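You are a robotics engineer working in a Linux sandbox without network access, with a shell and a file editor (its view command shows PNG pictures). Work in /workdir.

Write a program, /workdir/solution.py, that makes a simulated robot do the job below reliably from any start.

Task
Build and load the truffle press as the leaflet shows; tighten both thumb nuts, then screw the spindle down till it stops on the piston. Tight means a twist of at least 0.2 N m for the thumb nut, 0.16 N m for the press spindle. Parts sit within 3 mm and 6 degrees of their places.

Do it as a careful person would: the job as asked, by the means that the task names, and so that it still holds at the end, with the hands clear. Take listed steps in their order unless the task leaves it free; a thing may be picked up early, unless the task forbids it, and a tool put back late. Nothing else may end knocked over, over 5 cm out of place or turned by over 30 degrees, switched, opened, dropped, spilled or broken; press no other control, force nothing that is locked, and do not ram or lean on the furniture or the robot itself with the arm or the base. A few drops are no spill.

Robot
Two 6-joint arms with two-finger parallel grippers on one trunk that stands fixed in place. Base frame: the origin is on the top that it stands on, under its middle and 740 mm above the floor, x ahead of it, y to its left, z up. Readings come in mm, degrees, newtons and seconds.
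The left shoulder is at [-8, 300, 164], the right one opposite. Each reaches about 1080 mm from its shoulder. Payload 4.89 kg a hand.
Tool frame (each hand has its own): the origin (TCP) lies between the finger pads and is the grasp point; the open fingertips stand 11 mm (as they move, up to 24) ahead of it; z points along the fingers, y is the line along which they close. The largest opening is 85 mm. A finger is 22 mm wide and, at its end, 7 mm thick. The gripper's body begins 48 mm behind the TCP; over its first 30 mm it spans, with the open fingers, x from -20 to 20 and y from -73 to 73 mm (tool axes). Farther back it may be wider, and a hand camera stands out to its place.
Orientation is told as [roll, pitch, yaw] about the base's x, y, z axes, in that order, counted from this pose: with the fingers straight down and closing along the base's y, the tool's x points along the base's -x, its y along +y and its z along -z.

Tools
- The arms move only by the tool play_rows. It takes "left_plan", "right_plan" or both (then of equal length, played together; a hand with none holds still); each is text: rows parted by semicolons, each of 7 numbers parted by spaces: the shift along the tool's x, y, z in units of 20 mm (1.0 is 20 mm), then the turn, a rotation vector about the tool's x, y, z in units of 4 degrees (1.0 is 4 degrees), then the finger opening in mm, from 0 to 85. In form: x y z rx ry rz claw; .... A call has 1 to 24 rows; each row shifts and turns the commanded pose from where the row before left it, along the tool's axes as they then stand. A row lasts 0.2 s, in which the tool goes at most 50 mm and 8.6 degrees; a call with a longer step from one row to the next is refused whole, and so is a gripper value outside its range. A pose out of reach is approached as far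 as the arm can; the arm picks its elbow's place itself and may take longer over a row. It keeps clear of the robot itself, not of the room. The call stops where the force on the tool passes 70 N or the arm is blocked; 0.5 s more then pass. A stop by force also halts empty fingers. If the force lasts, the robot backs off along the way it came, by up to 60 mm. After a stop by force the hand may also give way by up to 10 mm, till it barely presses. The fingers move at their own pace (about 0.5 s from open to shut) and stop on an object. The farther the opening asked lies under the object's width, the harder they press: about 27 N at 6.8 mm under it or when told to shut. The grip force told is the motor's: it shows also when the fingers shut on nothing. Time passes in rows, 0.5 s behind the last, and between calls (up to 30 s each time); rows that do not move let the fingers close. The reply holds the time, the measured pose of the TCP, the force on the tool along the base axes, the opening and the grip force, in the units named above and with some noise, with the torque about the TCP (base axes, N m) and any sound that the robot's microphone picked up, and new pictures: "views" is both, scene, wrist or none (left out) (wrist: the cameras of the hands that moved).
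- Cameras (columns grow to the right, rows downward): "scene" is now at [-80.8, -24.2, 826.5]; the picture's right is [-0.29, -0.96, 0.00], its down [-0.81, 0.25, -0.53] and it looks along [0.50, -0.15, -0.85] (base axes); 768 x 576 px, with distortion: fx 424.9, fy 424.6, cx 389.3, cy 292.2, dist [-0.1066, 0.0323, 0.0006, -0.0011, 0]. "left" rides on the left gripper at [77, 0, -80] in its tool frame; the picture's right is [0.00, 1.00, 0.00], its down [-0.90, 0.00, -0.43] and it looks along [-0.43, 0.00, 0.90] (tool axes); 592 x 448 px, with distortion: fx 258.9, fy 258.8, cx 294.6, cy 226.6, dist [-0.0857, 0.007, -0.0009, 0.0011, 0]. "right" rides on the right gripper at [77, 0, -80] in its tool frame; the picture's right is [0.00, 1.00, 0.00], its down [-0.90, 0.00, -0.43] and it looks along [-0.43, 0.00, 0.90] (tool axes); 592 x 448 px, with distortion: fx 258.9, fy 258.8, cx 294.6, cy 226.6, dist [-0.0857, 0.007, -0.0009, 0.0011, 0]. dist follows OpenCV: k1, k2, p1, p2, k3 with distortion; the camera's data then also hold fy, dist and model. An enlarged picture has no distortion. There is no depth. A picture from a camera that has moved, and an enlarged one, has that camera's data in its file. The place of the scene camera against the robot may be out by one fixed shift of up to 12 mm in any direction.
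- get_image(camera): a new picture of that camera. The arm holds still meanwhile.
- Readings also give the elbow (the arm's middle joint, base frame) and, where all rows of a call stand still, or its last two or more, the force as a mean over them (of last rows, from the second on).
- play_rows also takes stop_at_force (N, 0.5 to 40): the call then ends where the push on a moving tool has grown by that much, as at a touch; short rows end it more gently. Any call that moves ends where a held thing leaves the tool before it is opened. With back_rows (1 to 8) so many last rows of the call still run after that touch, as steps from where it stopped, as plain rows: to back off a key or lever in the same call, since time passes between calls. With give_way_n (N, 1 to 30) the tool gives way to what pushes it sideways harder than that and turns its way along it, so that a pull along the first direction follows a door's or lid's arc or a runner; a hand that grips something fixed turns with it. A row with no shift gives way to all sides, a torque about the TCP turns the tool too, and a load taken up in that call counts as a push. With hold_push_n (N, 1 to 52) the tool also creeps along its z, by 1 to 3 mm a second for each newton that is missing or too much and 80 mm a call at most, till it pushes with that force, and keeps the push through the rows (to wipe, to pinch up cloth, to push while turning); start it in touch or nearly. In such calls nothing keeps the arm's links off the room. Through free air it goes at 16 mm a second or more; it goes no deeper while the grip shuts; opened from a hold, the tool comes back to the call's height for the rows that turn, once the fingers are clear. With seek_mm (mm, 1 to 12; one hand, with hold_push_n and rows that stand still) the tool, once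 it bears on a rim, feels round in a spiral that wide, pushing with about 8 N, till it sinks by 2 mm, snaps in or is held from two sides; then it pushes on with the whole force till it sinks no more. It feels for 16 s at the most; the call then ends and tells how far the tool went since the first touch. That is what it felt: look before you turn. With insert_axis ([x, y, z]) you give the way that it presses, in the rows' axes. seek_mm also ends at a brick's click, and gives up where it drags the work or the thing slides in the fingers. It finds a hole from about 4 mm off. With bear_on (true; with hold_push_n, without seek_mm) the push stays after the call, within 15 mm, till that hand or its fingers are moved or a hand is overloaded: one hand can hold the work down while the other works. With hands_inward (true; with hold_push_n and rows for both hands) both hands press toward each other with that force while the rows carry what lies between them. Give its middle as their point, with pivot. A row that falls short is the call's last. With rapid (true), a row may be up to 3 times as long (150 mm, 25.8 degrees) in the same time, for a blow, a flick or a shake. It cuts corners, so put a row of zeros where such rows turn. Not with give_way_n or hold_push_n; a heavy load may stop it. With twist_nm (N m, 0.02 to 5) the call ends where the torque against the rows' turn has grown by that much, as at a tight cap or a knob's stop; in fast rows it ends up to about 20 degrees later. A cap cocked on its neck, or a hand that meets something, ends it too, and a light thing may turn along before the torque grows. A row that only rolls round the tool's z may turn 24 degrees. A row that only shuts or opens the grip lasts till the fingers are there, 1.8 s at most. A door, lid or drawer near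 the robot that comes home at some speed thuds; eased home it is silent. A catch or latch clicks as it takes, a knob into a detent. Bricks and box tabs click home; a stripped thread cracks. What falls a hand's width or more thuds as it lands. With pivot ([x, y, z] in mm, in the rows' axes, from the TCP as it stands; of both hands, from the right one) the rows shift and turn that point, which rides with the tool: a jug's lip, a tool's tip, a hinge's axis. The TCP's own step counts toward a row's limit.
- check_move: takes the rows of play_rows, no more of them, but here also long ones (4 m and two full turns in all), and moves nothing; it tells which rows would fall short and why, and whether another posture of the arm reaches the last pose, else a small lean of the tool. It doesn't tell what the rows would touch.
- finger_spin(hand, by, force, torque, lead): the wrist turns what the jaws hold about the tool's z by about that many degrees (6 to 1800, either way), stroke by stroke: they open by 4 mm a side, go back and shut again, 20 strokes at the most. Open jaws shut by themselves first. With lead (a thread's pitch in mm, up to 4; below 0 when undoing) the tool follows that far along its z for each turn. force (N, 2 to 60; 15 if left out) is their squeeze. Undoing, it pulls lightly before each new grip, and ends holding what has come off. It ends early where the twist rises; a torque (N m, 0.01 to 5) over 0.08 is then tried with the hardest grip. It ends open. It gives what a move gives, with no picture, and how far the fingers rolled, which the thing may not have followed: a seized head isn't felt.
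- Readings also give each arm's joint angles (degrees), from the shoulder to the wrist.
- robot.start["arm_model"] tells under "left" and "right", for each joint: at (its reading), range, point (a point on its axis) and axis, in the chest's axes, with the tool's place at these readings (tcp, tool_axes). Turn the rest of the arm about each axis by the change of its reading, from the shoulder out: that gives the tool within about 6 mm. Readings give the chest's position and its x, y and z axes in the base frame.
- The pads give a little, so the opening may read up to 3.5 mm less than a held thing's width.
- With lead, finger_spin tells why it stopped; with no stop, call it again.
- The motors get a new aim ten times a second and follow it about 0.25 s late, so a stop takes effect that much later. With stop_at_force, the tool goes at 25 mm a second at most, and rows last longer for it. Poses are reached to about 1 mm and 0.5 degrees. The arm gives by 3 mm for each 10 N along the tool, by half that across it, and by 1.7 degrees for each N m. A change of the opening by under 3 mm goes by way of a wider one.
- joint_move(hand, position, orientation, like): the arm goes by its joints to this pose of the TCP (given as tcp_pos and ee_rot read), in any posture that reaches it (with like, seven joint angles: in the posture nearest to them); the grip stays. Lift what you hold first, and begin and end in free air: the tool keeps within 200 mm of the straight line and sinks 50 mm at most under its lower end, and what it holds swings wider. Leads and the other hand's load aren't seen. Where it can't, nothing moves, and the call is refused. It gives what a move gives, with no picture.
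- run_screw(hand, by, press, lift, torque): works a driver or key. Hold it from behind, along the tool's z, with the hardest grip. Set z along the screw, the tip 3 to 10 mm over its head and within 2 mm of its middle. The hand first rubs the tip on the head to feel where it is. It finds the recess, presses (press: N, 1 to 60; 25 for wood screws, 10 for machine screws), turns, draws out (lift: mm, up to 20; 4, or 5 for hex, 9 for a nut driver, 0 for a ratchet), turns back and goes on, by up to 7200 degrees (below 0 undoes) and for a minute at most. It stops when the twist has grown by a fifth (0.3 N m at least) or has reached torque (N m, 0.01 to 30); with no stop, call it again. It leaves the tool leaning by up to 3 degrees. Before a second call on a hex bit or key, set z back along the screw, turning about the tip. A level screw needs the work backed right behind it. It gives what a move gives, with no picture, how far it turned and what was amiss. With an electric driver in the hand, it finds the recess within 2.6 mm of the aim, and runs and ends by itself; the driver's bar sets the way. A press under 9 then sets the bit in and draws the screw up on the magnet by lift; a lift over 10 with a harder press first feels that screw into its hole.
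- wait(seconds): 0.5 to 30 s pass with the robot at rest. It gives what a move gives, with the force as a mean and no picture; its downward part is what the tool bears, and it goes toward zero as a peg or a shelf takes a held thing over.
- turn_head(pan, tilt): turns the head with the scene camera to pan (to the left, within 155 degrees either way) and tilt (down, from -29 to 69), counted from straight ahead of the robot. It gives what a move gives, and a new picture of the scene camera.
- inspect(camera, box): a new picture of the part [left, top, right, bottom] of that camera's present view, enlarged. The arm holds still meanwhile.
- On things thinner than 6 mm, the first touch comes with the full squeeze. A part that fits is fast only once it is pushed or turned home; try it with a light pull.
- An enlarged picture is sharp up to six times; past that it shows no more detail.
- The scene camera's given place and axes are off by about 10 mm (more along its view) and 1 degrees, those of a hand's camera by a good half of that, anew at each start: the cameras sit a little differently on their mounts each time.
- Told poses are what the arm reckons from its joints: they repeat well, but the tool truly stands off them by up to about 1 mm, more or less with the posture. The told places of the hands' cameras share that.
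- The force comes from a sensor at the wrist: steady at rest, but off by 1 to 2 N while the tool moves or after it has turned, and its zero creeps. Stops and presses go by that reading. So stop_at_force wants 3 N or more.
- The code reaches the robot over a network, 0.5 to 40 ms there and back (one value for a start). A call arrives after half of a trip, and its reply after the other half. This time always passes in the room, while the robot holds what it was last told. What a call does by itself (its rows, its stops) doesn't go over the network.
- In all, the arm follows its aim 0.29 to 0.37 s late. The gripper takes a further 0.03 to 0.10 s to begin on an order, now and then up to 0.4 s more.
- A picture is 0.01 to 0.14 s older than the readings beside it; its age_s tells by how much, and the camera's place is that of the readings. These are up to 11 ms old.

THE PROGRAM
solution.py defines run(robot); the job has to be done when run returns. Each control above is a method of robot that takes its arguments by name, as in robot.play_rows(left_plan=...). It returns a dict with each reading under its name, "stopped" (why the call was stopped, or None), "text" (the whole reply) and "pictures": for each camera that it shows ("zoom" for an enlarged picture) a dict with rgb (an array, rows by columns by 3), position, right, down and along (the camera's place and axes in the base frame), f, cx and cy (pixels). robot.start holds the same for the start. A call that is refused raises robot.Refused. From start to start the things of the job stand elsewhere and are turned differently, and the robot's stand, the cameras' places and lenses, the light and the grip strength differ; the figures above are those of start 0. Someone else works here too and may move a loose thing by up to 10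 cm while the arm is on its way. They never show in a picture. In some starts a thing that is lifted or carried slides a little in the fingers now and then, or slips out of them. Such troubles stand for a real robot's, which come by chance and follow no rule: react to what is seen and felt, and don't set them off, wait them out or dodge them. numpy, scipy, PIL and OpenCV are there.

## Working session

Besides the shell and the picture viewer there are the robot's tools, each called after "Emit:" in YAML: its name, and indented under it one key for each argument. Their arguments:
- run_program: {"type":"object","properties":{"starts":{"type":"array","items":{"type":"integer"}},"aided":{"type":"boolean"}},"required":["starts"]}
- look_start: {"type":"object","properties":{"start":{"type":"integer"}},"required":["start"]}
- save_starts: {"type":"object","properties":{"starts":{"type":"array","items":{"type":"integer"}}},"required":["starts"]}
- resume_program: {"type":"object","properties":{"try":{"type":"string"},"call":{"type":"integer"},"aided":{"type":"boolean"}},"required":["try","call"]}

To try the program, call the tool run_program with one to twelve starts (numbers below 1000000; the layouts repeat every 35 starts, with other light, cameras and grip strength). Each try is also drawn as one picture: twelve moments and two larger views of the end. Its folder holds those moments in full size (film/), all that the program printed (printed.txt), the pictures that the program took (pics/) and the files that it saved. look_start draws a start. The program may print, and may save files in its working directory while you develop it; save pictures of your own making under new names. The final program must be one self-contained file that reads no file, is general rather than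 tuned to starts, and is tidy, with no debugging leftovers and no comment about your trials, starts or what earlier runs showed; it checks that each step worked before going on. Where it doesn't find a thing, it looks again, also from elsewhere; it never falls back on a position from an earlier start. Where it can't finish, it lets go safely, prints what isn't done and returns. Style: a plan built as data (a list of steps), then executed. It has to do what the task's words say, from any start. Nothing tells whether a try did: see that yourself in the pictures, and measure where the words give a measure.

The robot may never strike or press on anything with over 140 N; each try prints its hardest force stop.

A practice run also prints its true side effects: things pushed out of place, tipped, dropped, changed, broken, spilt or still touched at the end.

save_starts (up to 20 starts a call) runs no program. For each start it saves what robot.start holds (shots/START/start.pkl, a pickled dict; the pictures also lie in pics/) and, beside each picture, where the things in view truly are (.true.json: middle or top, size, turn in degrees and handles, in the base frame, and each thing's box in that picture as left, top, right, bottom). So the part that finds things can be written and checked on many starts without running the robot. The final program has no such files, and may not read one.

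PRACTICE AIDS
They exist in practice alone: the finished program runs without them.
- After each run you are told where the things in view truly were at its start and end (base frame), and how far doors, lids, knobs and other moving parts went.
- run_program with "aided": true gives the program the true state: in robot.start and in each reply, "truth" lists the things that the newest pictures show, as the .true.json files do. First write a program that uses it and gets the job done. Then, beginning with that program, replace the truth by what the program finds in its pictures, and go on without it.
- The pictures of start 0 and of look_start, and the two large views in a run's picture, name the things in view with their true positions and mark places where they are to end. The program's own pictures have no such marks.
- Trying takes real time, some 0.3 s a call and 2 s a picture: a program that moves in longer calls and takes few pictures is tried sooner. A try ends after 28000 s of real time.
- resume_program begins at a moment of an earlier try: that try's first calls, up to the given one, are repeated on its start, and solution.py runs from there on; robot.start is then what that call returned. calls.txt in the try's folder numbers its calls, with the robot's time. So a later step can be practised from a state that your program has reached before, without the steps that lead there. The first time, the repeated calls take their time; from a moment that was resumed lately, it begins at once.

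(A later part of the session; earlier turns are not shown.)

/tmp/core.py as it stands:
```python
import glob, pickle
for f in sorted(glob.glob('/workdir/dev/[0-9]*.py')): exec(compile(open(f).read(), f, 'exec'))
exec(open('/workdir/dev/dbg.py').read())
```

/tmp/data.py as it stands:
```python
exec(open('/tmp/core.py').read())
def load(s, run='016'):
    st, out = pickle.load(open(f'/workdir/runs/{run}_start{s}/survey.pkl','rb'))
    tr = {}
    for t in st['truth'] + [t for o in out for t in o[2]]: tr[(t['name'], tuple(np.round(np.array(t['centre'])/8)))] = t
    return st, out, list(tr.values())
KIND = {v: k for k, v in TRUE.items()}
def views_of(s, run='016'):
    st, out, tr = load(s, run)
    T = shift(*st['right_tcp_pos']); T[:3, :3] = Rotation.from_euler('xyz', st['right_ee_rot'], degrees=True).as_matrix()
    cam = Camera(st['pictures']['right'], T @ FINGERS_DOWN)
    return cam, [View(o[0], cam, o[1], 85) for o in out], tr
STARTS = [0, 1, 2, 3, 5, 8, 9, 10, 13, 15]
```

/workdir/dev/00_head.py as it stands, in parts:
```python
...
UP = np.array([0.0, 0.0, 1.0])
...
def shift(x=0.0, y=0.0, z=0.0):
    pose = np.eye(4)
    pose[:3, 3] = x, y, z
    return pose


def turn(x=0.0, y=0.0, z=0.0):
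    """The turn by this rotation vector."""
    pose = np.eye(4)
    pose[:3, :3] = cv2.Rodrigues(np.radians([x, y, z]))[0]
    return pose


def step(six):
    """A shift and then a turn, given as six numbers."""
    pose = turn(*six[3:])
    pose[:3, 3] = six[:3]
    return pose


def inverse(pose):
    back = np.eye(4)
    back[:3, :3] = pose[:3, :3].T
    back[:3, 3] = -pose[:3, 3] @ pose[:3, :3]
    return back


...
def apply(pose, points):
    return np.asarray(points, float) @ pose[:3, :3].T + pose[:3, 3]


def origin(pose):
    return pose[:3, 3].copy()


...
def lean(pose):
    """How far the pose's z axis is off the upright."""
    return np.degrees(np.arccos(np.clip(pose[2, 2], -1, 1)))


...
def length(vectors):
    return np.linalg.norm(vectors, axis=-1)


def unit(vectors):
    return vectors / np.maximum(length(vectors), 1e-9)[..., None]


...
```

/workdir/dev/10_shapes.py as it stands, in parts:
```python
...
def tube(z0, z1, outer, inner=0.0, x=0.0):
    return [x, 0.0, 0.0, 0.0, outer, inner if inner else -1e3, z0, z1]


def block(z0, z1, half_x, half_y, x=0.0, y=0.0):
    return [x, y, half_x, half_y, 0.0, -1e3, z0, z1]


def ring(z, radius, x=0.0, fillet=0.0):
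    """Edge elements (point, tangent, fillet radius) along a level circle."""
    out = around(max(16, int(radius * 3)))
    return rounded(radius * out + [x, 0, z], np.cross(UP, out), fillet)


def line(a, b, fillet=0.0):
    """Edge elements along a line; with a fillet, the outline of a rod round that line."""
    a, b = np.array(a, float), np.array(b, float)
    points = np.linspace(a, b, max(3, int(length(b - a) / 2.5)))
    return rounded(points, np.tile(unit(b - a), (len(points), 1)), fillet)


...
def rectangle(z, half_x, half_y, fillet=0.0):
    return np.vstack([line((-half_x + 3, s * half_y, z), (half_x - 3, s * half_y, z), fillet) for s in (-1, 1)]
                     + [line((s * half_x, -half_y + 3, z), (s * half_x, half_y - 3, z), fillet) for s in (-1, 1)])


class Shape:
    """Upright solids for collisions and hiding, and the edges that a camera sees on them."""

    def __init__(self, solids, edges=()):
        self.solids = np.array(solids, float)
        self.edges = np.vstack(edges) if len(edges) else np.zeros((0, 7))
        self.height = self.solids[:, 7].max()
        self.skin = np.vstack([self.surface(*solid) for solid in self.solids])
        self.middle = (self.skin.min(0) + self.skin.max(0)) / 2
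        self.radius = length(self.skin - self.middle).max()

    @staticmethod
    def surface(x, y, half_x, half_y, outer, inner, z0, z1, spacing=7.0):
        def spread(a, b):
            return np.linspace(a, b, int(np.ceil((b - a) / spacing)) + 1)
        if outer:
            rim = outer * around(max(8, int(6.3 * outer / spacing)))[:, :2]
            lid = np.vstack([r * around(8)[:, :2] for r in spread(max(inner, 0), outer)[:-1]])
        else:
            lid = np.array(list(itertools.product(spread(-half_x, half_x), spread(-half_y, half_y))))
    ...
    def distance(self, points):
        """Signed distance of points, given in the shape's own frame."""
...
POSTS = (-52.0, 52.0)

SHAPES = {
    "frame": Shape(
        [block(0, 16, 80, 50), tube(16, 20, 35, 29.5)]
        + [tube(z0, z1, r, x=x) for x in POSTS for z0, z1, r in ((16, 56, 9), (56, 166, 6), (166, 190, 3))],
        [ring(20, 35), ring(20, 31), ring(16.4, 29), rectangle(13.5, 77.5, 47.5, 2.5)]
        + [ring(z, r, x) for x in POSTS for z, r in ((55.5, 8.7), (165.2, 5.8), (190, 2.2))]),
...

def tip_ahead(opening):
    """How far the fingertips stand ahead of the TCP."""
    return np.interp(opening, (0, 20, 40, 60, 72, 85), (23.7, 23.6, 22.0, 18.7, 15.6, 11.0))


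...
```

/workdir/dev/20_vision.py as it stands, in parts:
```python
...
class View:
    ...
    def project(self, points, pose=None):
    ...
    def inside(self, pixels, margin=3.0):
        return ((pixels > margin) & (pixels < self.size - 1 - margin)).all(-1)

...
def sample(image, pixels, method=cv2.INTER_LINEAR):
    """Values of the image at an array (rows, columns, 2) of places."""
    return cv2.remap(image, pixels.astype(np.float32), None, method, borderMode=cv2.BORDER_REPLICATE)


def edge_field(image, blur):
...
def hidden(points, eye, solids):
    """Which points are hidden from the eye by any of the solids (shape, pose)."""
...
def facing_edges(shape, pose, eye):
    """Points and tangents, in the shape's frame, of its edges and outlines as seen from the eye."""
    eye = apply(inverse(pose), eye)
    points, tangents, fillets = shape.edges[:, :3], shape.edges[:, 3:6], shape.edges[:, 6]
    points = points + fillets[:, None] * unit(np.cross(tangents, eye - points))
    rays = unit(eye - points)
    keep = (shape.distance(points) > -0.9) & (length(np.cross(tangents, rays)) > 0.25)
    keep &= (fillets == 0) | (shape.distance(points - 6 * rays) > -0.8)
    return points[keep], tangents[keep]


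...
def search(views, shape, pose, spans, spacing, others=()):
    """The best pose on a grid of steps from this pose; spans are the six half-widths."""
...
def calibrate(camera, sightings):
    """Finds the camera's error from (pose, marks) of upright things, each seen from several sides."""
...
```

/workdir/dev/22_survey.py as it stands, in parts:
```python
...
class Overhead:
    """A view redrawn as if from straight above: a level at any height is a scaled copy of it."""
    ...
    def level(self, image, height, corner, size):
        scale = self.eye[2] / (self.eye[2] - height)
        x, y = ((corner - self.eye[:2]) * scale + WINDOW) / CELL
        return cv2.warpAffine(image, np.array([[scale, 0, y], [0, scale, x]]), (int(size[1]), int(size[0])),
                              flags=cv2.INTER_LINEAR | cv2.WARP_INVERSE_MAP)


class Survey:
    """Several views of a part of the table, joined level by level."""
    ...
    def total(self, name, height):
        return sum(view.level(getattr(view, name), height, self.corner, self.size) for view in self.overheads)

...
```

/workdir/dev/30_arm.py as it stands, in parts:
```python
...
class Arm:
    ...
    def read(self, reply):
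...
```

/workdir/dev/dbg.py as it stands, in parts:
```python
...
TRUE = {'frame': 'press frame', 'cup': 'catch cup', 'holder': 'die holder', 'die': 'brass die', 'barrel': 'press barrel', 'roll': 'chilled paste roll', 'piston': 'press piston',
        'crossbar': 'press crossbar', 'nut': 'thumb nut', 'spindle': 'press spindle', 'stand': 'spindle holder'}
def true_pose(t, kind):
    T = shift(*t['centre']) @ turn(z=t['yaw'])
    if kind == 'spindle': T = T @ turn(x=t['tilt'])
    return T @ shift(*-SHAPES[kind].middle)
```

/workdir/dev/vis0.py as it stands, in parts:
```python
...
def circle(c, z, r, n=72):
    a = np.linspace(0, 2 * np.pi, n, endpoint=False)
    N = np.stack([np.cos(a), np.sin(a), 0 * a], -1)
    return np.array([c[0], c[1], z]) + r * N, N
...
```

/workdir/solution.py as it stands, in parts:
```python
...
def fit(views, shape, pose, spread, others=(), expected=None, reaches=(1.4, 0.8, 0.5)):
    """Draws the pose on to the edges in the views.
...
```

View /workdir/start0/pics/000_scene.png

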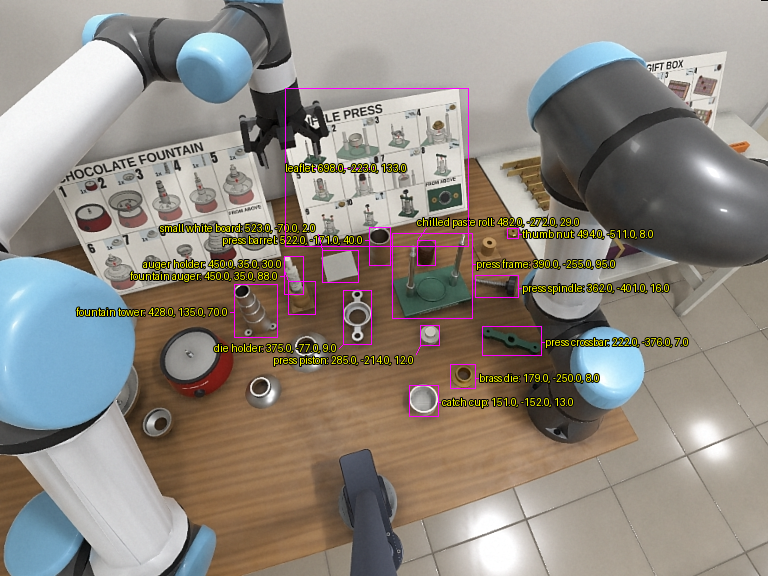

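```bash
cat /tmp/ls.py; cd /workdir; ls shots/0 shots/0/pics; python3 - <<'E'
import json,glob
import numpy as np
for s in range(20):
    tr={}
    for f in glob.glob(f'shots/{s}/pics/*.true.json'):
        d=json.load(open(f))
        L = d if isinstance(d,list) else d.get('things',d)
        for t in L: tr[(t['name'],tuple(t['centre']))]=t
    if s==0: print(list(tr.values())[0], sorted(set(k[0] for k in tr)))
    ab={'press frame':'F','catch cup':'cup','die holder':'hol','brass die':'die','press barrel':'bar','chilled paste roll':'rol','press piston':'pis','press crossbar':'x','thumb nut':'nut','press spindle':'sp','spindle holder':'st'}
    print(s,' '.join(f"{ab[t['name']]}({t['centre'][0]:.0f},{t['centre'][1]:.0f}"+(f",y{t['yaw']:.0f}" if ab[t['name']] in('F',) else '')+(f",t{t['tilt']:.0f}" if t.get('tilt',0)>2 else '')+")" for t in sorted(tr.values(),key=lambda t:t['name']) if t['name'] in ab))
E
```

```text
import json, pickle, glob, sys
import numpy as np
for s in sorted(int(x.split('/')[1]) for x in glob.glob('shots/*')):
    st = pickle.load(open(f'shots/{s}/start.pkl','rb'))
    things = {}
    for c in ['scene','left','right']:
        for t in json.load(open(f'shots/{s}/pics/000_{c}.true.json'))['things']:
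            things[(t['name'], tuple(t['centre']))] = t
    print('START', s, 'L', st['left_tcp_pos'], st['left_ee_rot'], 'R', st['right_tcp_pos'], st['right_ee_rot'], 'head', st['head pan, tilt'], 'chest', st['chest position'], 'cam', st['pictures']['scene']['position'])
    print('   ', '; '.join(f"{t['name']} {[int(v) for v in t['centre']]} y{t['yaw']:.0f}" + (f" t{t['tilt']}" if t['tilt'] else '') for t in things.values()))
shots/0:
pics
start.pkl

shots/0/pics:
000_left.json
000_left.png
000_left.true.json
000_right.json
000_right.png
000_right.true.json
000_scene.json
000_scene.png
000_scene.true.json
{'name': 'press frame', 'centre': [390.0, -255.0, 95.0], 'size': [160.0, 100.0, 190.0], 'yaw': -90.0, 'tilt': 0, 'foot_top_z': [0.0, 190.0], 'box': [-17, -30, 194, 98]} ['auger holder', 'brass die', 'catch cup', 'chilled paste roll', 'die holder', 'fountain auger', 'fountain tower', 'leaflet', 'press barrel', 'press crossbar', 'press frame', 'press piston', 'press spindle', 'small white board', 'thumb nut']
0 die(179,-250) cup(151,-152) rol(482,-272) hol(375,-77) bar(522,-171) x(222,-376) F(390,-255,y-90) pis(285,-214) sp(362,-401,t77) nut(494,-511) nut(335,-498)
1 die(211,-11) cup(413,-276) rol(580,8) hol(364,-140) bar(289,-263) x(497,-225) F(201,-433,y96) pis(372,-358) sp(171,-270,t77) nut(311,-378) nut(169,-112)
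2 die(277,-59) cup(226,-293) rol(553,-30,t12) hol(394,-106) bar(528,-173) x(322,-416) F(399,-246,y77) pis(549,-326) sp(548,-488,t77) nut(408,-492) nut(205,-468)
3 die(254,-351) cup(337,-621) rol(330,-350) hol(385,-265) bar(536,-361) x(225,-465) F(493,-510,y10) pis(122,-638) sp(327,-471,t77) nut(255,-414) nut(128,-543)
4 die(224,-65) cup(235,-204) rol(610,-11) hol(380,-91) bar(495,-346) x(409,-493) F(390,-255,y-90) pis(495,-232) sp(279,-417,t77) nut(399,-434) nut(345,-367)
5 die(165,-89) cup(201,-238) rol(532,56) hol(352,-67) bar(320,-176) x(378,-494) F(475,-293,y-5) pis(543,-474) sp(467,-462,t77) nut(267,-336) nut(193,-333)
6 die(250,-45) cup(159,-265) rol(527,-338) hol(371,-92) bar(510,-176) x(393,-443) F(390,-255,y-90) pis(544,-478) sp(246,-488,t77) nut(283,-349) nut(273,-290)
7 die(236,-93) cup(260,-381) rol(246,-293) hol(391,-61) bar(639,30) x(524,-148) F(380,-243,y85) pis(100,-226) sp(395,-401,t77) st(460,-375) nut(476,-246) nut(504,-300)
8 die(163,-130) cup(160,-229) rol(518,-11,t8) hol(362,-85) bar(295,-189) x(502,-206) F(390,-255,y-90) pis(273,-263) sp(550,-446,t77) st(460,-425) nut(357,-390) nut(234,-438)
9 die(121,-20) cup(160,-155) rol(476,-70) hol(339,-94) bar(497,-187) x(152,-293) F(340,-255,y-90) pis(466,-276) sp(389,-398,t77) nut(391,-487)
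10 die(421,-356) cup(331,-476) rol(526,-291) hol(315,-265) bar(322,-353) x(347,-658) F(496,-496,y-176) pis(178,-651) sp(503,-638,t78) nut(216,-423) nut(231,-474)
11 die(279,-10) cup(306,-340) rol(522,-30) hol(395,-17) bar(512,-165) x(234,-139) F(390,-205,y-90) pis(137,-87) sp(507,-276,t77) nut(219,-293) nut(292,-452)
12 die(250,-526) cup(237,-423) rol(550,-326) hol(156,-246) bar(366,-289) x(259,-640) F(390,-455,y-90) pis(141,-665) sp(503,-468,t77) nut(337,-575) nut(549,-598)
13 die(52,-103) cup(494,57) rol(505,-94) hol(263,-101) bar(496,-168) x(183,-256) F(350,-285,y-171) pis(289,-407) sp(257,-510,t77) nut(482,-274) nut(152,-368)
14 die(93,-59) cup(159,-242) rol(548,-124) hol(362,-99) bar(517,-250) x(330,-448) F(390,-255,y-90) pis(179,-60) sp(224,-398,t77) nut(227,-281) nut(400,-400)
15 die(171,-376) cup(215,-199) rol(354,-236) hol(376,-134) bar(484,-204) x(397,-548) F(368,-342,y-178) pis(116,-205) sp(509,-369,t88) nut(185,-444) nut(207,-280)
16 die(522,-120) cup(92,-134) rol(551,88) hol(394,-26) bar(525,-209) x(386,-407) F(390,-205,y-90) pis(548,-361) sp(295,-276,t77) nut(254,-85) nut(200,-323)
17 die(197,-151) cup(503,-207) rol(380,-103) hol(166,-38) bar(416,-192) x(243,-468) F(368,-449,y-90) pis(184,-342) sp(517,-397,t77) nut(543,-491) nut(312,-279)
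18 die(174,-171) cup(245,-277) rol(371,-212) hol(379,-92) bar(524,65) x(356,-478) F(514,-210,y-77) sp(523,-486,t77) nut(313,-145) nut(284,-196)
19 die(178,-504) cup(209,-389) rol(296,-378) hol(244,-302) bar(409,-250) x(343,-637) F(425,-500,y2) pis(122,-689) sp(444,-669,t77) nut(307,-471) nut(560,-544)
```

```bash
cd /workdir; python3 - <<'E'
import json,glob,pickle
import numpy as np
for s in range(20):
    st=pickle.load(open(f'shots/{s}/start.pkl','rb'))
    tr={}
    for f in glob.glob(f'shots/{s}/pics/*.true.json'):
        for t in json.load(open(f))['things']: tr[(t['name'],tuple(t['centre']))]=t
    T=list(tr.values())
    mine=[t for t in T if t['name'] in('catch cup','die holder','brass die','press barrel','chilled paste roll','press piston','press crossbar','thumb nut','press spindle')]
    o=''
    for n in('fountain auger','fountain tower','leaflet'):
        for t in T:
            if t['name']==n:
                d=sorted((round(np.hypot(*(np.array(m['centre'][:2])-t['centre'][:2]))),m['name'].split()[-1]) for m in mine)[0]
                o+=f" {n[-5:]}{[int(v) for v in t['centre'][:2]]}{d if n!='leaflet' else t['yaw']}"
    print(s,'R',[int(v) for v in st['right_tcp_pos']],[int(v) for v in st['right_joint angles']],'L',[int(v) for v in st['left_tcp_pos']],o)
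E
cat > /tmp/t6.py <<'E'
exec(open('/tmp/data.py').read())
ims=[]
for s in (0,1,2,3,5,13):
    cam, views, tr = views_of(s)
    S = Survey(views, (-40, -780), (720, 180))
    im = sum(o.level(o.colour * o.seen[..., None], 12, S.corner, S.size) for o in S.overheads)/(S.total('seen', 12) + 1e-3)[..., None]
    ims.append(im[::-1, ::-1, ::-1])
cv2.imwrite('/tmp/m.png', np.vstack([np.hstack(ims[:3]),np.hstack(ims[3:])]))
E
python3 /tmp/t6.py
```

```text
0 R [169, -808, 268] [-93, -14, 0, 114, 99, 90, -93] L [560, -18, 316]  auger[450, 35](135, 'holder') tower[428, 135](219, 'holder') aflet[698, -223]-90.0
1 R [271, -389, 331] [-30, -46, 0, 119, 72, 90, -30] L [474, -9, 257]  auger[450, 35](133, 'roll') tower[428, 135](198, 'roll')
2 R [307, -779, 288] [-73, -10, 0, 107, 97, 90, -73] L [561, -17, 318]  auger[450, 35](122, 'roll') tower[428, 135](207, 'roll')
3 R [208, -917, 266] [-88, 2, 0, 99, 101, 90, -88] L [384, -51, 303]  auger[450, -165](119, 'holder') tower[428, -65](205, 'holder')
4 R [522, -585, 361] [-35, -2, 0, 90, 88, 90, -35] L [556, -68, 308]  auger[450, 35](144, 'holder') tower[428, 135](231, 'holder') aflet[697, -267]-89.0
5 R [310, -782, 287] [-73, -9, 0, 107, 97, 90, -73] L [385, -53, 296]  auger[450, 35](85, 'roll') tower[428, 135](131, 'roll')
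6 R [316, -789, 278] [-72, -7, 0, 107, 99, 90, -72] L [474, -7, 266]  auger[450, 35](150, 'holder') tower[428, 135](234, 'holder')
7 R [445, -477, 263] [-28, -16, 0, 116, 99, 90, -28] L [468, -81, 362]  auger[450, 85](157, 'holder')
8 R [424, -460, 296] [-27, -20, 0, 114, 93, 90, -27] L [474, -18, 269]  auger[450, 35](82, 'roll') tower[428, 135](172, 'roll')
9 R [523, -612, 348] [-38, -1, 0, 90, 89, 90, -38] L [559, -46, 316]  auger[400, 35](130, 'roll') aflet[650, -215]-90.0
10 R [207, -913, 313] [-88, 0, 0, 93, 94, 90, -88] L [559, -41, 324]  auger[450, -165](147, 'roll') tower[428, -65](230, 'holder') aflet[689, 70]-90.0
11 R [475, -565, 350] [-37, -9, 0, 98, 88, 89, -36] L [474, -24, 252]  auger[450, 85](116, 'holder') tower[428, 185](205, 'holder') aflet[687, -129]-91.0
12 R [206, -923, 311] [-88, 2, 0, 92, 95, 90, -88] L [465, -93, 286]  auger[450, -165](150, 'barrel') tower[428, -65](232, 'barrel')
13 R [290, -766, 296] [-75, -13, 0, 108, 95, 90, -75] L [474, -25, 265]  auger[400, 35](97, 'cup') tower[378, 135](140, 'cup')
14 R [462, -581, 353] [-39, -10, 0, 98, 88, 90, -39] L [560, -22, 318]  auger[450, 35](160, 'holder') tower[428, 135](243, 'holder')
15 R [171, -811, 265] [-93, -13, 0, 114, 100, 90, -93] L [473, -37, 281]  auger[400, -15](121, 'holder') tower[378, 85](219, 'holder')
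16 R [467, -613, 320] [-42, -8, 0, 101, 93, 90, -42] L [388, -13, 348]  auger[450, 85](101, 'roll')
17 R [305, -777, 261] [-73, -9, 0, 111, 101, 90, -73] L [559, -42, 320]  auger[450, 35](155, 'roll') tower[428, 135](243, 'roll') aflet[694, -255]-90.0
18 R [502, -600, 264] [-38, -3, 0, 105, 102, 90, -38] L [471, -48, 259]  auger[450, 35](80, 'barrel')
19 R [207, -915, 253] [-88, 2, 0, 101, 103, 90, -88] L [474, -19, 273]  auger[450, -165](94, 'barrel') tower[428, -65](186, 'barrel') aflet[689, 70]-90.0[ WARN:0@5.010] global loadsave.cpp:1063 imwrite_ Unsupported depth image for selected encoder is fallbacked to CV_8U.
```

View /tmp/m.png

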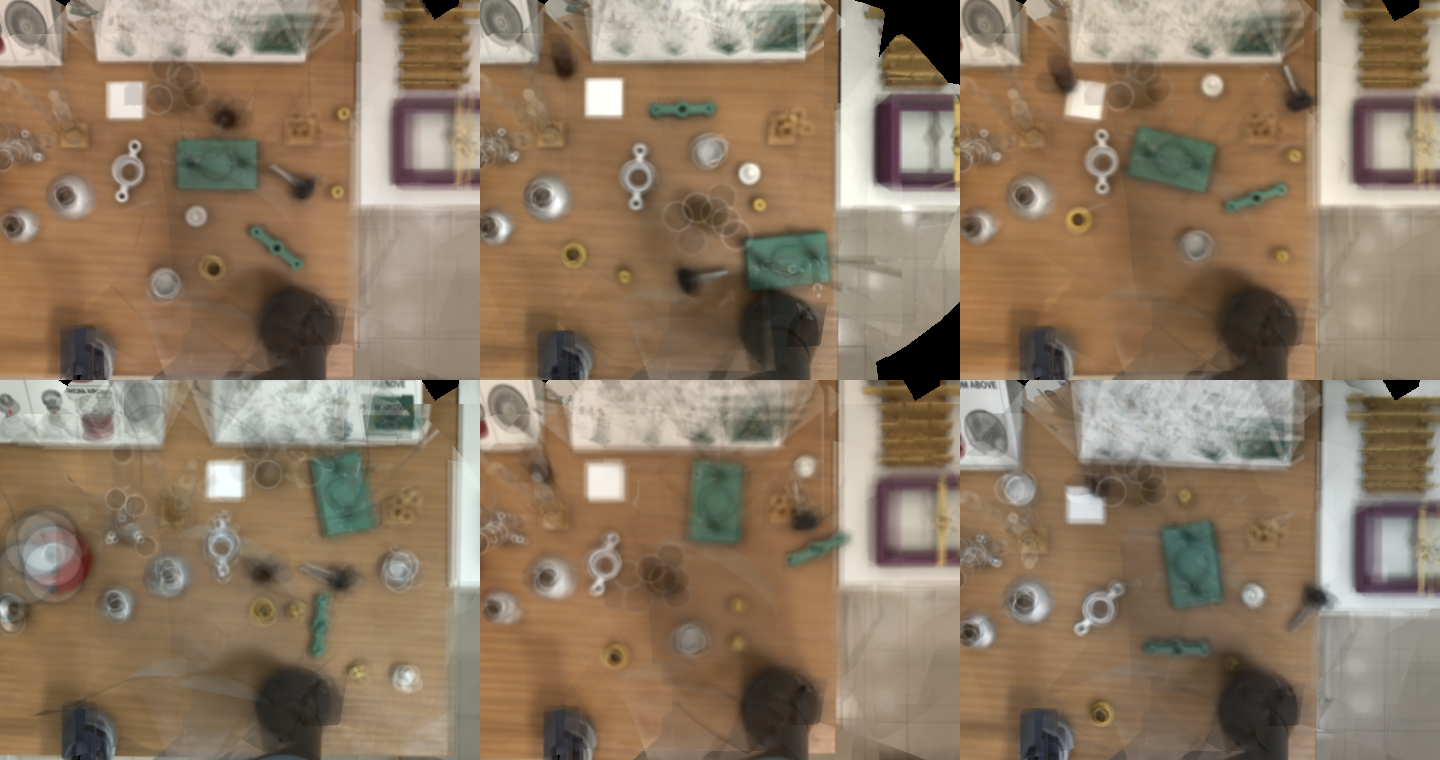

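```bash
cat > /tmp/t7.py <<'E'
exec(open('/tmp/data.py').read())
cv2.setNumThreads(1)
ON_TABLE = (10, 10, 0, 0, 0, 10)
def tops(shape, pose):
    c = apply(pose, shape.middle); line = np.arange(-shape.radius, shape.radius, 1.5)
    P = np.stack(np.broadcast_arrays(line[:, None] + c[0], line + c[1], c[2] + shape.radius), -1).astype(float)
    inv = inverse(pose)
    for _ in range(40):
        P[..., 2] -= np.clip(shape.distance(apply(inv, P)), 0, 30)
    hit = shape.distance(apply(inv, P)) < 0.3
    h = np.where(hit, P[..., 2], -99)
    flat = hit & (ndimage.maximum_filter(h, 3) - ndimage.minimum_filter(h, 3) < 3)
    return P[flat]
out = {}
for s in STARTS:
    cam, views, tr = views_of(s)
    things = [(KIND[t['name']], true_pose(t, KIND[t['name']]), t) for t in tr if t['name'] in KIND and t['tilt'] < 3]
    for rnd in range(2):
        S = []; idx = []
        for i, (k, T, t) in enumerate(things):
            if k in ('roll',): continue
            marks = []
            for v in views:
                if not v.inside(v.project(apply(T, SHAPES[k].middle))): continue
                T1 = search([v], SHAPES[k], T, (12, 12, 0, 0, 0, 0), 1.5) if rnd == 0 else T
                f = fit([v], SHAPES[k], T1, ON_TABLE, reaches=(2, 1.2, .8))
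                if f.support > 0.4: marks += f.marks
            if len(marks) > 1: S.append((T, marks)); idx.append(i)
        for i, T in zip(idx, calibrate(cam, S)): things[i] = (things[i][0], T, things[i][2])
    out[s] = (cam.error, things)
    woods = []
    for v in views:
        o = Overhead(v); g = np.log(o.level(o.colour, 0, np.array([120., -520]), (230, 250)) + 3)[o.level(o.seen, 0, np.array([120., -520]), (230, 250)) > .99]
        woods.append(np.median(g, 0))
    woods = np.array(woods); feat = lambda g: np.stack([g[..., 0] - g[..., 1], g[..., 2] - g[..., 1], g[..., 1]], -1)
    W = np.median(feat(woods), 0)
    print(s, 'cal', cam.error, 'wood', W, 'sd', feat(woods).std(0))
    row = ''
    for k, T, t in things:
        P = tops(SHAPES[k], T); C = []
        for v in views:
            px = v.project(P); keep = v.inside(px) & ~hidden(P + [0, 0, .5], origin(v.pose), [(SHAPES[k], T), v.hand])
            if keep.sum() > 5: C.append(feat(np.log(sample(v.image, px[keep][None])[0] + 3)) - W)
        out.setdefault(k, []).append(np.median(np.vstack(C), 0).tolist() + np.vstack(C).std(0).tolist())
for k in SHAPES:
    if k in out:
        a = np.array(out[k]); print(k, 'med', np.median(a[:, :3], 0), 'min', a[:, :3].min(0), 'max', a[:, :3].max(0), 'sd within', np.median(a[:, 3:], 0))
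pickle.dump(out, open('/tmp/cal.pkl', 'wb'))
E
time python3 /tmp/t7.py
```

```text
0 cal [-2.73  1.47 -5.84  0.25  0.21 -0.13] wood [ 0.27 -0.33  4.71] sd [0.03 0.04 0.15]
1 cal [-0.83  0.35  9.69  0.11 -0.18 -0.27] wood [ 0.22 -0.35  4.76] sd [0.02 0.02 0.04]
2 cal [ 0.19 -2.13 -4.33 -0.24 -0.39  0.01] wood [ 0.26 -0.37  4.72] sd [0.03 0.03 0.14]
3 cal [ 3.32 -1.71 -9.05  0.55  0.12 -0.67] wood [ 0.17 -0.3   4.81] sd [0.02 0.04 0.13]
5 cal [-1.67 -0.97 -2.15 -0.22  0.89  0.59] wood [ 0.29 -0.35  4.67] sd [0.08 0.05 0.13]
8 cal [ 3.15  3.68 -0.28 -0.37 -0.22  1.09] wood [ 0.27 -0.41  4.74] sd [0.03 0.03 0.11]
9 cal [ 1.18  3.33  1.93 -0.15 -0.46  0.21] wood [ 0.17 -0.29  4.72] sd [0.02 0.02 0.08]
10 cal [-4.79 -2.98  0.77 -0.48  0.1   0.18] wood [ 0.31 -0.38  4.74] sd [0.04 0.03 0.08]
13 cal [ 1.6  -2.06  4.93 -0.35  0.36 -0.48] wood [ 0.19 -0.26  4.7 ] sd [0.02 0.03 0.15]
15 cal [-1.26 -2.55  5.26  0.1  -0.19  0.27] wood [ 0.2  -0.26  4.69] sd [0.04 0.04 0.12]
frame med [-0.54  0.16  0.  ] min [-0.59  0.15 -0.03] max [-0.52  0.2   0.03] sd within [0.1  0.06 0.2 ]
cup med [-0.22  0.28  0.32] min [-0.24  0.26  0.08] max [-0.21  0.3   0.49] sd within [0.01 0.02 0.23]
holder med [-0.21  0.3   0.53] min [-0.25  0.27  0.46] max [-0.19  0.33  0.6 ] sd within [0.03 0.04 0.31]
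die med [-0.03 -0.26 -0.01] min [-0.04 -0.28 -0.43] max [-0.01 -0.23  0.23] sd within [0.08 0.15 0.45]
barrel med [-0.19  0.26  0.32] min [-0.21  0.23  0.26] max [-0.18  0.3   0.5 ] sd within [0.03 0.03 0.22]
roll med [ 0.02  0.19 -0.53] min [-0.03  0.15 -0.59] max [ 0.05  0.2  -0.43] sd within [0.08 0.07 0.18]
piston med [-0.21  0.26  0.66] min [-0.24  0.25  0.45] max [-0.2   0.29  0.71] sd within [0.02 0.02 0.21]
crossbar med [-0.56  0.15  0.09] min [-0.59  0.14 -0.17] max [-0.5   0.17  0.14] sd within [0.1  0.05 0.17]
nut med [-0.05 -0.22  0.15] min [-0.08 -0.34 -0.63] max [ 0.   -0.18  0.31] sd within [0.06 0.11 0.3 ]
stand med [ 0.01 -0.07  0.11] min [-0.03 -0.09 -0.28] max [ 0.04 -0.02  0.17] sd within [0.03 0.06 0.24]
real	1m41.864s
user	1m44.451s
sys	0m4.856s
```

```bash
cd /workdir
python3 - <<'E'
import re
p='/workdir/dev/10_shapes.py'
s=open(p).read()
old=s[s.index('class Shape:'):s.index('    @staticmethod')]
new='''def contours(x, y, half_x, half_y, outer, inner, z0, z1):
    """All edges of one solid."""
    if not outer:
        return np.vstack([rectangle(z, half_x, half_y) for z in (z0, z1)]) + [x, y, 0, 0, 0, 0, 0]
    rims = [ring(z, radius, x) for z in (z0, z1) for radius in (outer, inner) if radius > 0]
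    return np.vstack(rims + [line((x, y, z0), (x, y, z1), outer)] * int(z1 - z0 > 8))


class Shape:
    """Upright solids for collisions and hiding, and the edges that show best while the thing stands."""

    def __init__(self, solids, edges=(), colour=None):
        self.solids, self.colour = np.array(solids, float), colour
        self.contours = np.vstack([contours(*solid) for solid in self.solids])
        self.edges = np.vstack(edges) if len(edges) else self.contours
        self.height = self.solids[:, 7].max()
        self.skin = np.vstack([self.surface(*solid) for solid in self.solids])
        self.middle = (self.skin.min(0) + self.skin.max(0)) / 2
        self.radius = length(self.skin - self.middle).max()

'''
s=s.replace(old,new)
old=s[s.index('SHAPES = {'):s.index('def tip_ahead')]
new='''# Colours as log(red / green), log(blue / green) and log(green), each less that of the table's wood.
COLOURS = {"wood": (0, 0, 0), "green": (-0.55, 0.16, 0), "steel": (-0.21, 0.28, 0.4), "white": (-0.21, 0.26, 0.7),
           "brass": (-0.04, -0.26, 0), "brown": (0.02, 0.19, -0.55), "black": (-0.2, 0.25, -0.9),
           "beech": (0.01, -0.07, 0.1)}

SHAPES = {
    "frame": Shape(
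        [block(0, 16, 80, 50), tube(16, 20, 35, 29.5)]
        + [tube(z0, z1, r, x=x) for x in POSTS for z0, z1, r in ((16, 56, 9), (56, 166, 6), (166, 190, 3))],
        [ring(20, 35), ring(20, 31), ring(16.4, 29), rectangle(13.5, 77.5, 47.5, 2.5)]
        + [ring(z, r, x) for x in POSTS for z, r in ((55.5, 8.7), (165.2, 5.8), (190, 2.2))], "green"),
    "cup": Shape([tube(0, 26, 28, 25), tube(0, 4, 28)], [ring(26, 28), ring(26, 24.9), ring(4, 24.9)], "steel"),
    "holder": Shape(
        [tube(0, 18, 31, 26), tube(0, 4, 31, 19)] + [tube(0, 14, 12, 6.5, x) for x in POSTS]
        + [block(0, 14, 7, 6, x) for x in (-36, 36)],
        [ring(18, 31), ring(18, 27.3), ring(4, 18.9)] + [ring(14, r, x) for x in POSTS for r in (12, 6.5)], "steel"),
    "die": Shape([tube(0, 4, 25, 11), tube(0, 16, 16.5, 13.4)], [ring(16, 13.4), ring(16, 16.5), ring(4, 25)], "brass"),
    "barrel": Shape([tube(0, 80, 25, 21)], [ring(80, 25), ring(80, 22.4), ring(78.5, 21)], "steel"),
    "roll": Shape([tube(0, 58, 19)], [ring(57.6, 17.2), ring(55.4, 18.7), line((0, 0, 22), (0, 0, 54), 18.9)], "brown"),
    "piston": Shape([tube(0, 12, 20.4), tube(0, 24, 11)], [ring(24, 11), ring(12, 20.4), ring(2.8, 20.4)], "white"),
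    "crossbar": Shape(
        [tube(0, 14, 15, 6.5)] + [tube(0, 14, 12, 3.4, x) for x in POSTS] + [block(0, 14, 16, 8, x) for x in (-28, 28)],
        [ring(14, 15), ring(14, 7.9), ring(12.5, 6.5)] + [ring(14, r, x) for x in POSTS for r in (12, 3.4)]
        + [line((s * 16, y, 13.5), (s * 40, y, 13.5)) for s in (-1, 1) for y in (-7.8, 7.8)], "green"),
    "nut": Shape([tube(5, 16, 13.8, 3.2), tube(0, 5, 9, 3.2)], [ring(16, 3.2), ring(16, 11.7), ring(13.7, 13.6)], "brass"),
    "spindle": Shape(
        [tube(0, 70, 6), tube(70, 76, 9.6), tube(76, 94, 23.7)],
        [ring(94, 21.6), ring(92, 23.5), ring(78, 23.5), ring(76, 21.6), ring(70, 9.6),
         line((0, 0, 78), (0, 0, 92), 23.6), line((0, 0, 70), (0, 0, 76), 9.6), line((0, 0, 3), (0, 0, 68), 5.4)], "black"),
    "stand": Shape([block(0, 4, 26, 26), tube(0, 40, 16, 6.5)], [ring(40, 16), ring(40, 6.5)], "beech"),
}
SHAPES["spindle"].contours = SHAPES["spindle"].edges


'''
s=s.replace(old,new)
open(p,'w').write(s)
p='/workdir/dev/20_vision.py'
s=open(p).read()
s=s.replace('''    points, tangents, fillets = shape.edges[:, :3], shape.edges[:, 3:6], shape.edges[:, 6]
''','''    edges = shape.edges if lean(pose) < 20 else shape.contours
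    points, tangents, fillets = edges[:, :3], edges[:, 3:6], edges[:, 6]
''')
open(p,'w').write(s)
E
cat > dev/22_survey.py <<'E'
# ---------------------------------------------------------------- finding things on the table

CELL = 2.0
WINDOW = 560.0


def hand_mask(view):
    """1 where the picture shows the room, 0 where the hand is in the way."""
    shape, tool = view.hand
    mask = np.ones(view.size[::-1], np.float32)
    for solid in shape.solids[shape.solids[:, 7] > -60]:
        points = Shape.surface(*solid)
        pixels = view.project(apply(tool, points[points[:, 2] > -75]))
        cv2.fillConvexPoly(mask, cv2.convexHull(np.round(pixels).astype(np.int32)), 0.0)
    return cv2.erode(mask, np.ones((15, 15)), borderValue=0)


def tints(image):
    """Colours in the form of COLOURS, with the wood's not yet taken off."""
    red, green, blue = np.moveaxis(np.log(image + 3), -1, 0)
    return np.stack([red - green, blue - green, green], -1)


def wood_tint(images):
    """The colour of the table: the middle one of all that is brownish."""
    every = tints(np.vstack([image[::5, ::5].reshape(-1, 3) for image in images]))
    brownish = (every[:, 0] > 0.05) & (every[:, 1] < -0.12)
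    return np.median(every[brownish] if brownish.any() else every, 0)


def likeness(tint, colour):
    """From 0 to 1, how much each of these tints is like the colour."""
    spread = (0.09, 0.11, 0.8 if colour == "wood" else 0.55)
    return np.exp(-0.5 * (((tint - np.float32(COLOURS[colour])) / np.float32(spread)) ** 2).sum(-1))


@lru_cache(maxsize=None)
def top_faces(shape, tilt):
    """Points well inside the faces that show from above when the shape lies tipped by that much."""
    pose = resting(shape, tilt, 0)
    line, back = np.arange(-shape.radius, shape.radius, 1.5), inverse(pose)
    points = np.stack(np.broadcast_arrays(line[:, None], line, 2 * shape.radius), -1)
    for _ in range(30):
        gap = shape.distance(apply(back, points))
        points[..., 2] -= np.clip(gap, 0, 30)
    height = np.where(gap < 0.3, points[..., 2], -99)
    even = ndimage.maximum_filter(height, 3) - ndimage.minimum_filter(height, 3) < 4
    return apply(back, thinned(points[even & (height > 0)], 37))


def thinned(points, most):
    return points[np.linspace(0, len(points) - 1, min(most, len(points))).astype(int)]


def resting(shape, tilt, yaw):
    """The pose of a shape that is tipped over by `tilt` and rests with its middle above the origin."""
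    pose = turn(z=yaw) @ turn(x=tilt) @ shift(*-shape.middle)
    return shift(z=-apply(pose, shape.skin)[:, 2].min()) @ pose


class Overhead:
    """A view redrawn as if from straight above: a level at any height is a scaled copy of it."""

    def __init__(self, view, wood):
        self.eye = origin(view.pose)
        line = np.arange(-WINDOW, WINDOW, CELL)
        points = np.stack(np.broadcast_arrays(line[:, None] + self.eye[0], line + self.eye[1], 0.0), -1)
        pixels, rays = view.project(points), unit(points - self.eye)
        seen = sample(hand_mask(view), pixels) * (rays @ view.pose[:3, 2] > 0.5) * (rays[..., 2] < -0.56)
        picture = sample(view.image, pixels)
        self.tint = tints(picture) - wood
        self.layers = {"seen": seen, "edges": edge_field(picture, 0.8) * seen[..., None]}

    def level(self, layer, height, corner, size):
        """A layer (what is seen, its edges, or its likeness to a colour) as it would lie at that height."""
        if layer not in self.layers:
            self.layers[layer] = likeness(self.tint, layer) * self.layers["seen"]
        scale = self.eye[2] / (self.eye[2] - height)
        x, y = ((corner - self.eye[:2]) * scale + WINDOW) / CELL
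        return cv2.warpAffine(self.layers[layer], np.array([[scale, 0, y], [0, scale, x]]), tuple(size[::-1].tolist()),
                              flags=cv2.INTER_LINEAR | cv2.WARP_INVERSE_MAP)


class Survey:
    """Several views of a part of the table, joined level by level."""

    def __init__(self, views, low, high):
        wood = wood_tint([view.image for view in views])
        self.overheads = [Overhead(view, wood) for view in views]
        self.corner = np.array(low, float)
        self.size = ((np.array(high) - low) / CELL).astype(int)
        self.totals, self.shares = {}, {}

    def total(self, layer, height):
        if (layer, height) not in self.totals:
            self.totals[layer, height] = sum(view.level(layer, height, self.corner, self.size) for view in self.overheads)
        return self.totals[layer, height]

    def share(self, layer, height):
        """What the views agree on at this height, as a list of channels."""
        height = 2 * round(height / 2)
        if (layer, height) not in self.shares:
            self.shares[layer, height] = [channel / (self.total("seen", height) + 1)
                                          for channel in cv2.split(self.total(layer, height))]
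        return self.shares[layer, height]

    def gathered(self, layer, points, weights):
        """For each cell, the weighted mean of a layer at these points round it."""
        cells = np.round(points[:, :2] / CELL).astype(int)
        rim = np.abs(cells).max()
        rows, columns = self.size - 2 * rim
        total = np.zeros((rows, columns), np.float32)
        for (i, j), height, factors in zip(cells + rim, points[:, 2], weights / len(points)):
            for channel, factor in zip(self.share(layer, height), factors):
                cv2.scaleAdd(channel[i:i + rows, j:j + columns], factor, total, total)
        return np.pad(total, rim)

    def likely(self, shape, tilt, yaws, count):
        """The few best places and yaws for the shape at this tilt, by its edges and its colour: (score, pose)."""
        pose, eye = resting(shape, tilt, 0), 600 * UP
        points, tangents = facing_edges(shape, pose, eye)
        level = np.abs(tangents @ pose[2, :3]) < 0.7
        edges = thinned(np.c_[points, tangents][level & ~hidden(apply(pose, points), eye, [(shape, pose)])], 71)
        faces = top_faces(shape, tilt)
        best, best_yaw = np.zeros(self.size, np.float32), np.zeros(self.size)
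        for yaw in yaws:
            pose = resting(shape, tilt, yaw)
            x, y = unit(edges[:, 3:] @ pose[:2, :3].T).T
            lines = self.gathered("edges", apply(pose, edges[:, :3]), np.c_[x * x - y * y, -2 * x * y])
            colour = self.gathered(shape.colour, apply(pose, faces), np.ones((len(faces), 1)))
            score = np.sqrt(np.maximum(lines, 0) * colour)
            best_yaw[score > best] = yaw
            best = np.maximum(best, score)
        found = []
        for _ in range(count):
            _, score, _, (j, i) = cv2.minMaxLoc(best)
            found.append((score, shift(*self.corner + CELL * np.array([i, j])) @ resting(shape, tilt, best_yaw[i, j])))
            cv2.circle(best, (j, i), 10, 0.0, -1)
        return found
E
cat > /tmp/t8.py <<'E'
exec(open('/tmp/data.py').read())
cv2.setNumThreads(1)
ref = pickle.load(open('/tmp/cal.pkl','rb'))
for s in STARTS:
    cam, views, tr = views_of(s)
    t0 = time.time()
    S = Survey(views, (-80, -820), (760, 200)); t1 = time.time()
    def show(k, c):
        tp = [np.array(t['centre'][:2]) for t in tr if t['name'] == TRUE[k]]
        o = ''
        for a, T in c:
            p = apply(T, SHAPES[k].middle)[:2]; d = min([length(p - q) for q in tp] + [999])
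            o += f"{a:.2f}{'*' if d < 14 else ''} "
        return f'{k}: {o}'
    row = [show('frame', S.likely(SHAPES['frame'], 0, range(0, 180, 6), 2))]
    cam.error = ref[s][0]
    S = Survey(views, (-80, -820), (760, 200))
    for k in SHAPES:
        if k == 'frame': continue
        yaws = range(0, 180, 5) if k in ('holder', 'crossbar') else range(0, 360, 6) if k == 'spindle' else [0]
        row.append(show(k, S.likely(SHAPES[k], 77 if k == 'spindle' else 0, yaws, 3 if k == 'nut' else 2)))
    print(s, '%.1fs' % (time.time() - t0), '|'.join(row))
E
python3 /tmp/t8.py
```

```text
0 9.6s frame: 0.38* 0.21 |cup: 0.63* 0.46 |holder: 0.67* 0.37 |die: 0.46* 0.23 |barrel: 0.72* 0.35 |roll: 0.57* 0.20 |piston: 0.66* 0.41 |crossbar: 0.53* 0.30 |nut: 0.56* 0.54* 0.26 |spindle: 0.37* 0.24 |stand: 0.68* 0.25 
1 6.6s frame: 0.41* 0.27 |cup: 0.69* 0.46 |holder: 0.68* 0.42 |die: 0.53* 0.21 |barrel: 0.76* 0.34 |roll: 0.49* 0.17 |piston: 0.72* 0.48 |crossbar: 0.50* 0.29 |nut: 0.56* 0.55* 0.28 |spindle: 0.39* 0.25 |stand: 0.68* 0.27 
2 8.4s frame: 0.34* 0.20 |cup: 0.60* 0.45 |holder: 0.68* 0.34 |die: 0.50* 0.27 |barrel: 0.66* 0.33 |roll: 0.45* 0.17 |piston: 0.71* 0.41 |crossbar: 0.49* 0.30 |nut: 0.55* 0.52* 0.31 |spindle: 0.38* 0.24 |stand: 0.65* 0.28 
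3 7.6s frame: 0.33* 0.21 |cup: 0.66* 0.44 |holder: 0.65* 0.40 |die: 0.52* 0.22 |barrel: 0.73* 0.50 |roll: 0.55* 0.18 |piston: 0.65* 0.45 |crossbar: 0.49* 0.29 |nut: 0.52* 0.44* 0.27 |spindle: 0.35* 0.25 |stand: 0.67* 0.25 
5 7.5s frame: 0.32* 0.24 |cup: 0.60* 0.47 |holder: 0.67* 0.36 |die: 0.50* 0.26 |barrel: 0.67* 0.31 |roll: 0.35* 0.17 |piston: 0.68* 0.39 |crossbar: 0.52* 0.30 |nut: 0.59* 0.49* 0.31 |spindle: 0.35* 0.23 |stand: 0.62* 0.28 
8 7.0s frame: 0.20* 0.13 |cup: 0.41* 0.37 |holder: 0.57* 0.26 |die: 0.40* 0.24 |barrel: 0.46* 0.24 |roll: 0.32* 0.17 |piston: 0.51* 0.39 |crossbar: 0.36* 0.21 |nut: 0.48* 0.46* 0.26 |spindle: 0.28* 0.24 |stand: 0.53* 0.23 
9 4.5s frame: 0.28* 0.18 |cup: 0.65* 0.48 |holder: 0.67* 0.38 |die: 0.50* 0.21 |barrel: 0.74* 0.36 |roll: 0.57* 0.23 |piston: 0.74* 0.42 |crossbar: 0.44* 0.25 |nut: 0.54* 0.51* 0.27 |spindle: 0.37* 0.25 |stand: 0.60* 0.26 
10 4.6s frame: 0.37* 0.22 |cup: 0.70* 0.46 |holder: 0.61* 0.42 |die: 0.56* 0.24 |barrel: 0.66* 0.43 |roll: 0.44* 0.19 |piston: 0.66* 0.49 |crossbar: 0.46* 0.27 |nut: 0.56* 0.55* 0.33 |spindle: 0.35* 0.23 |stand: 0.48* 0.28 
13 4.6s frame: 0.36* 0.20 |cup: 0.62* 0.47 |holder: 0.65* 0.41 |die: 0.46* 0.22 |barrel: 0.74* 0.36 |roll: 0.56* 0.19 |piston: 0.64* 0.41 |crossbar: 0.46* 0.26 |nut: 0.52* 0.38* 0.23 |spindle: 0.30* 0.25 |stand: 0.67* 0.27 
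15 4.8s frame: 0.38* 0.19 |cup: 0.60* 0.47 |holder: 0.66* 0.36 |die: 0.40* 0.23 |barrel: 0.72* 0.43 |roll: 0.49* 0.20 |piston: 0.57* 0.38 |crossbar: 0.50* 0.29 |nut: 0.51* 0.46* 0.22 |spindle: 0.29* 0.24 |stand: 0.67* 0.29 
```

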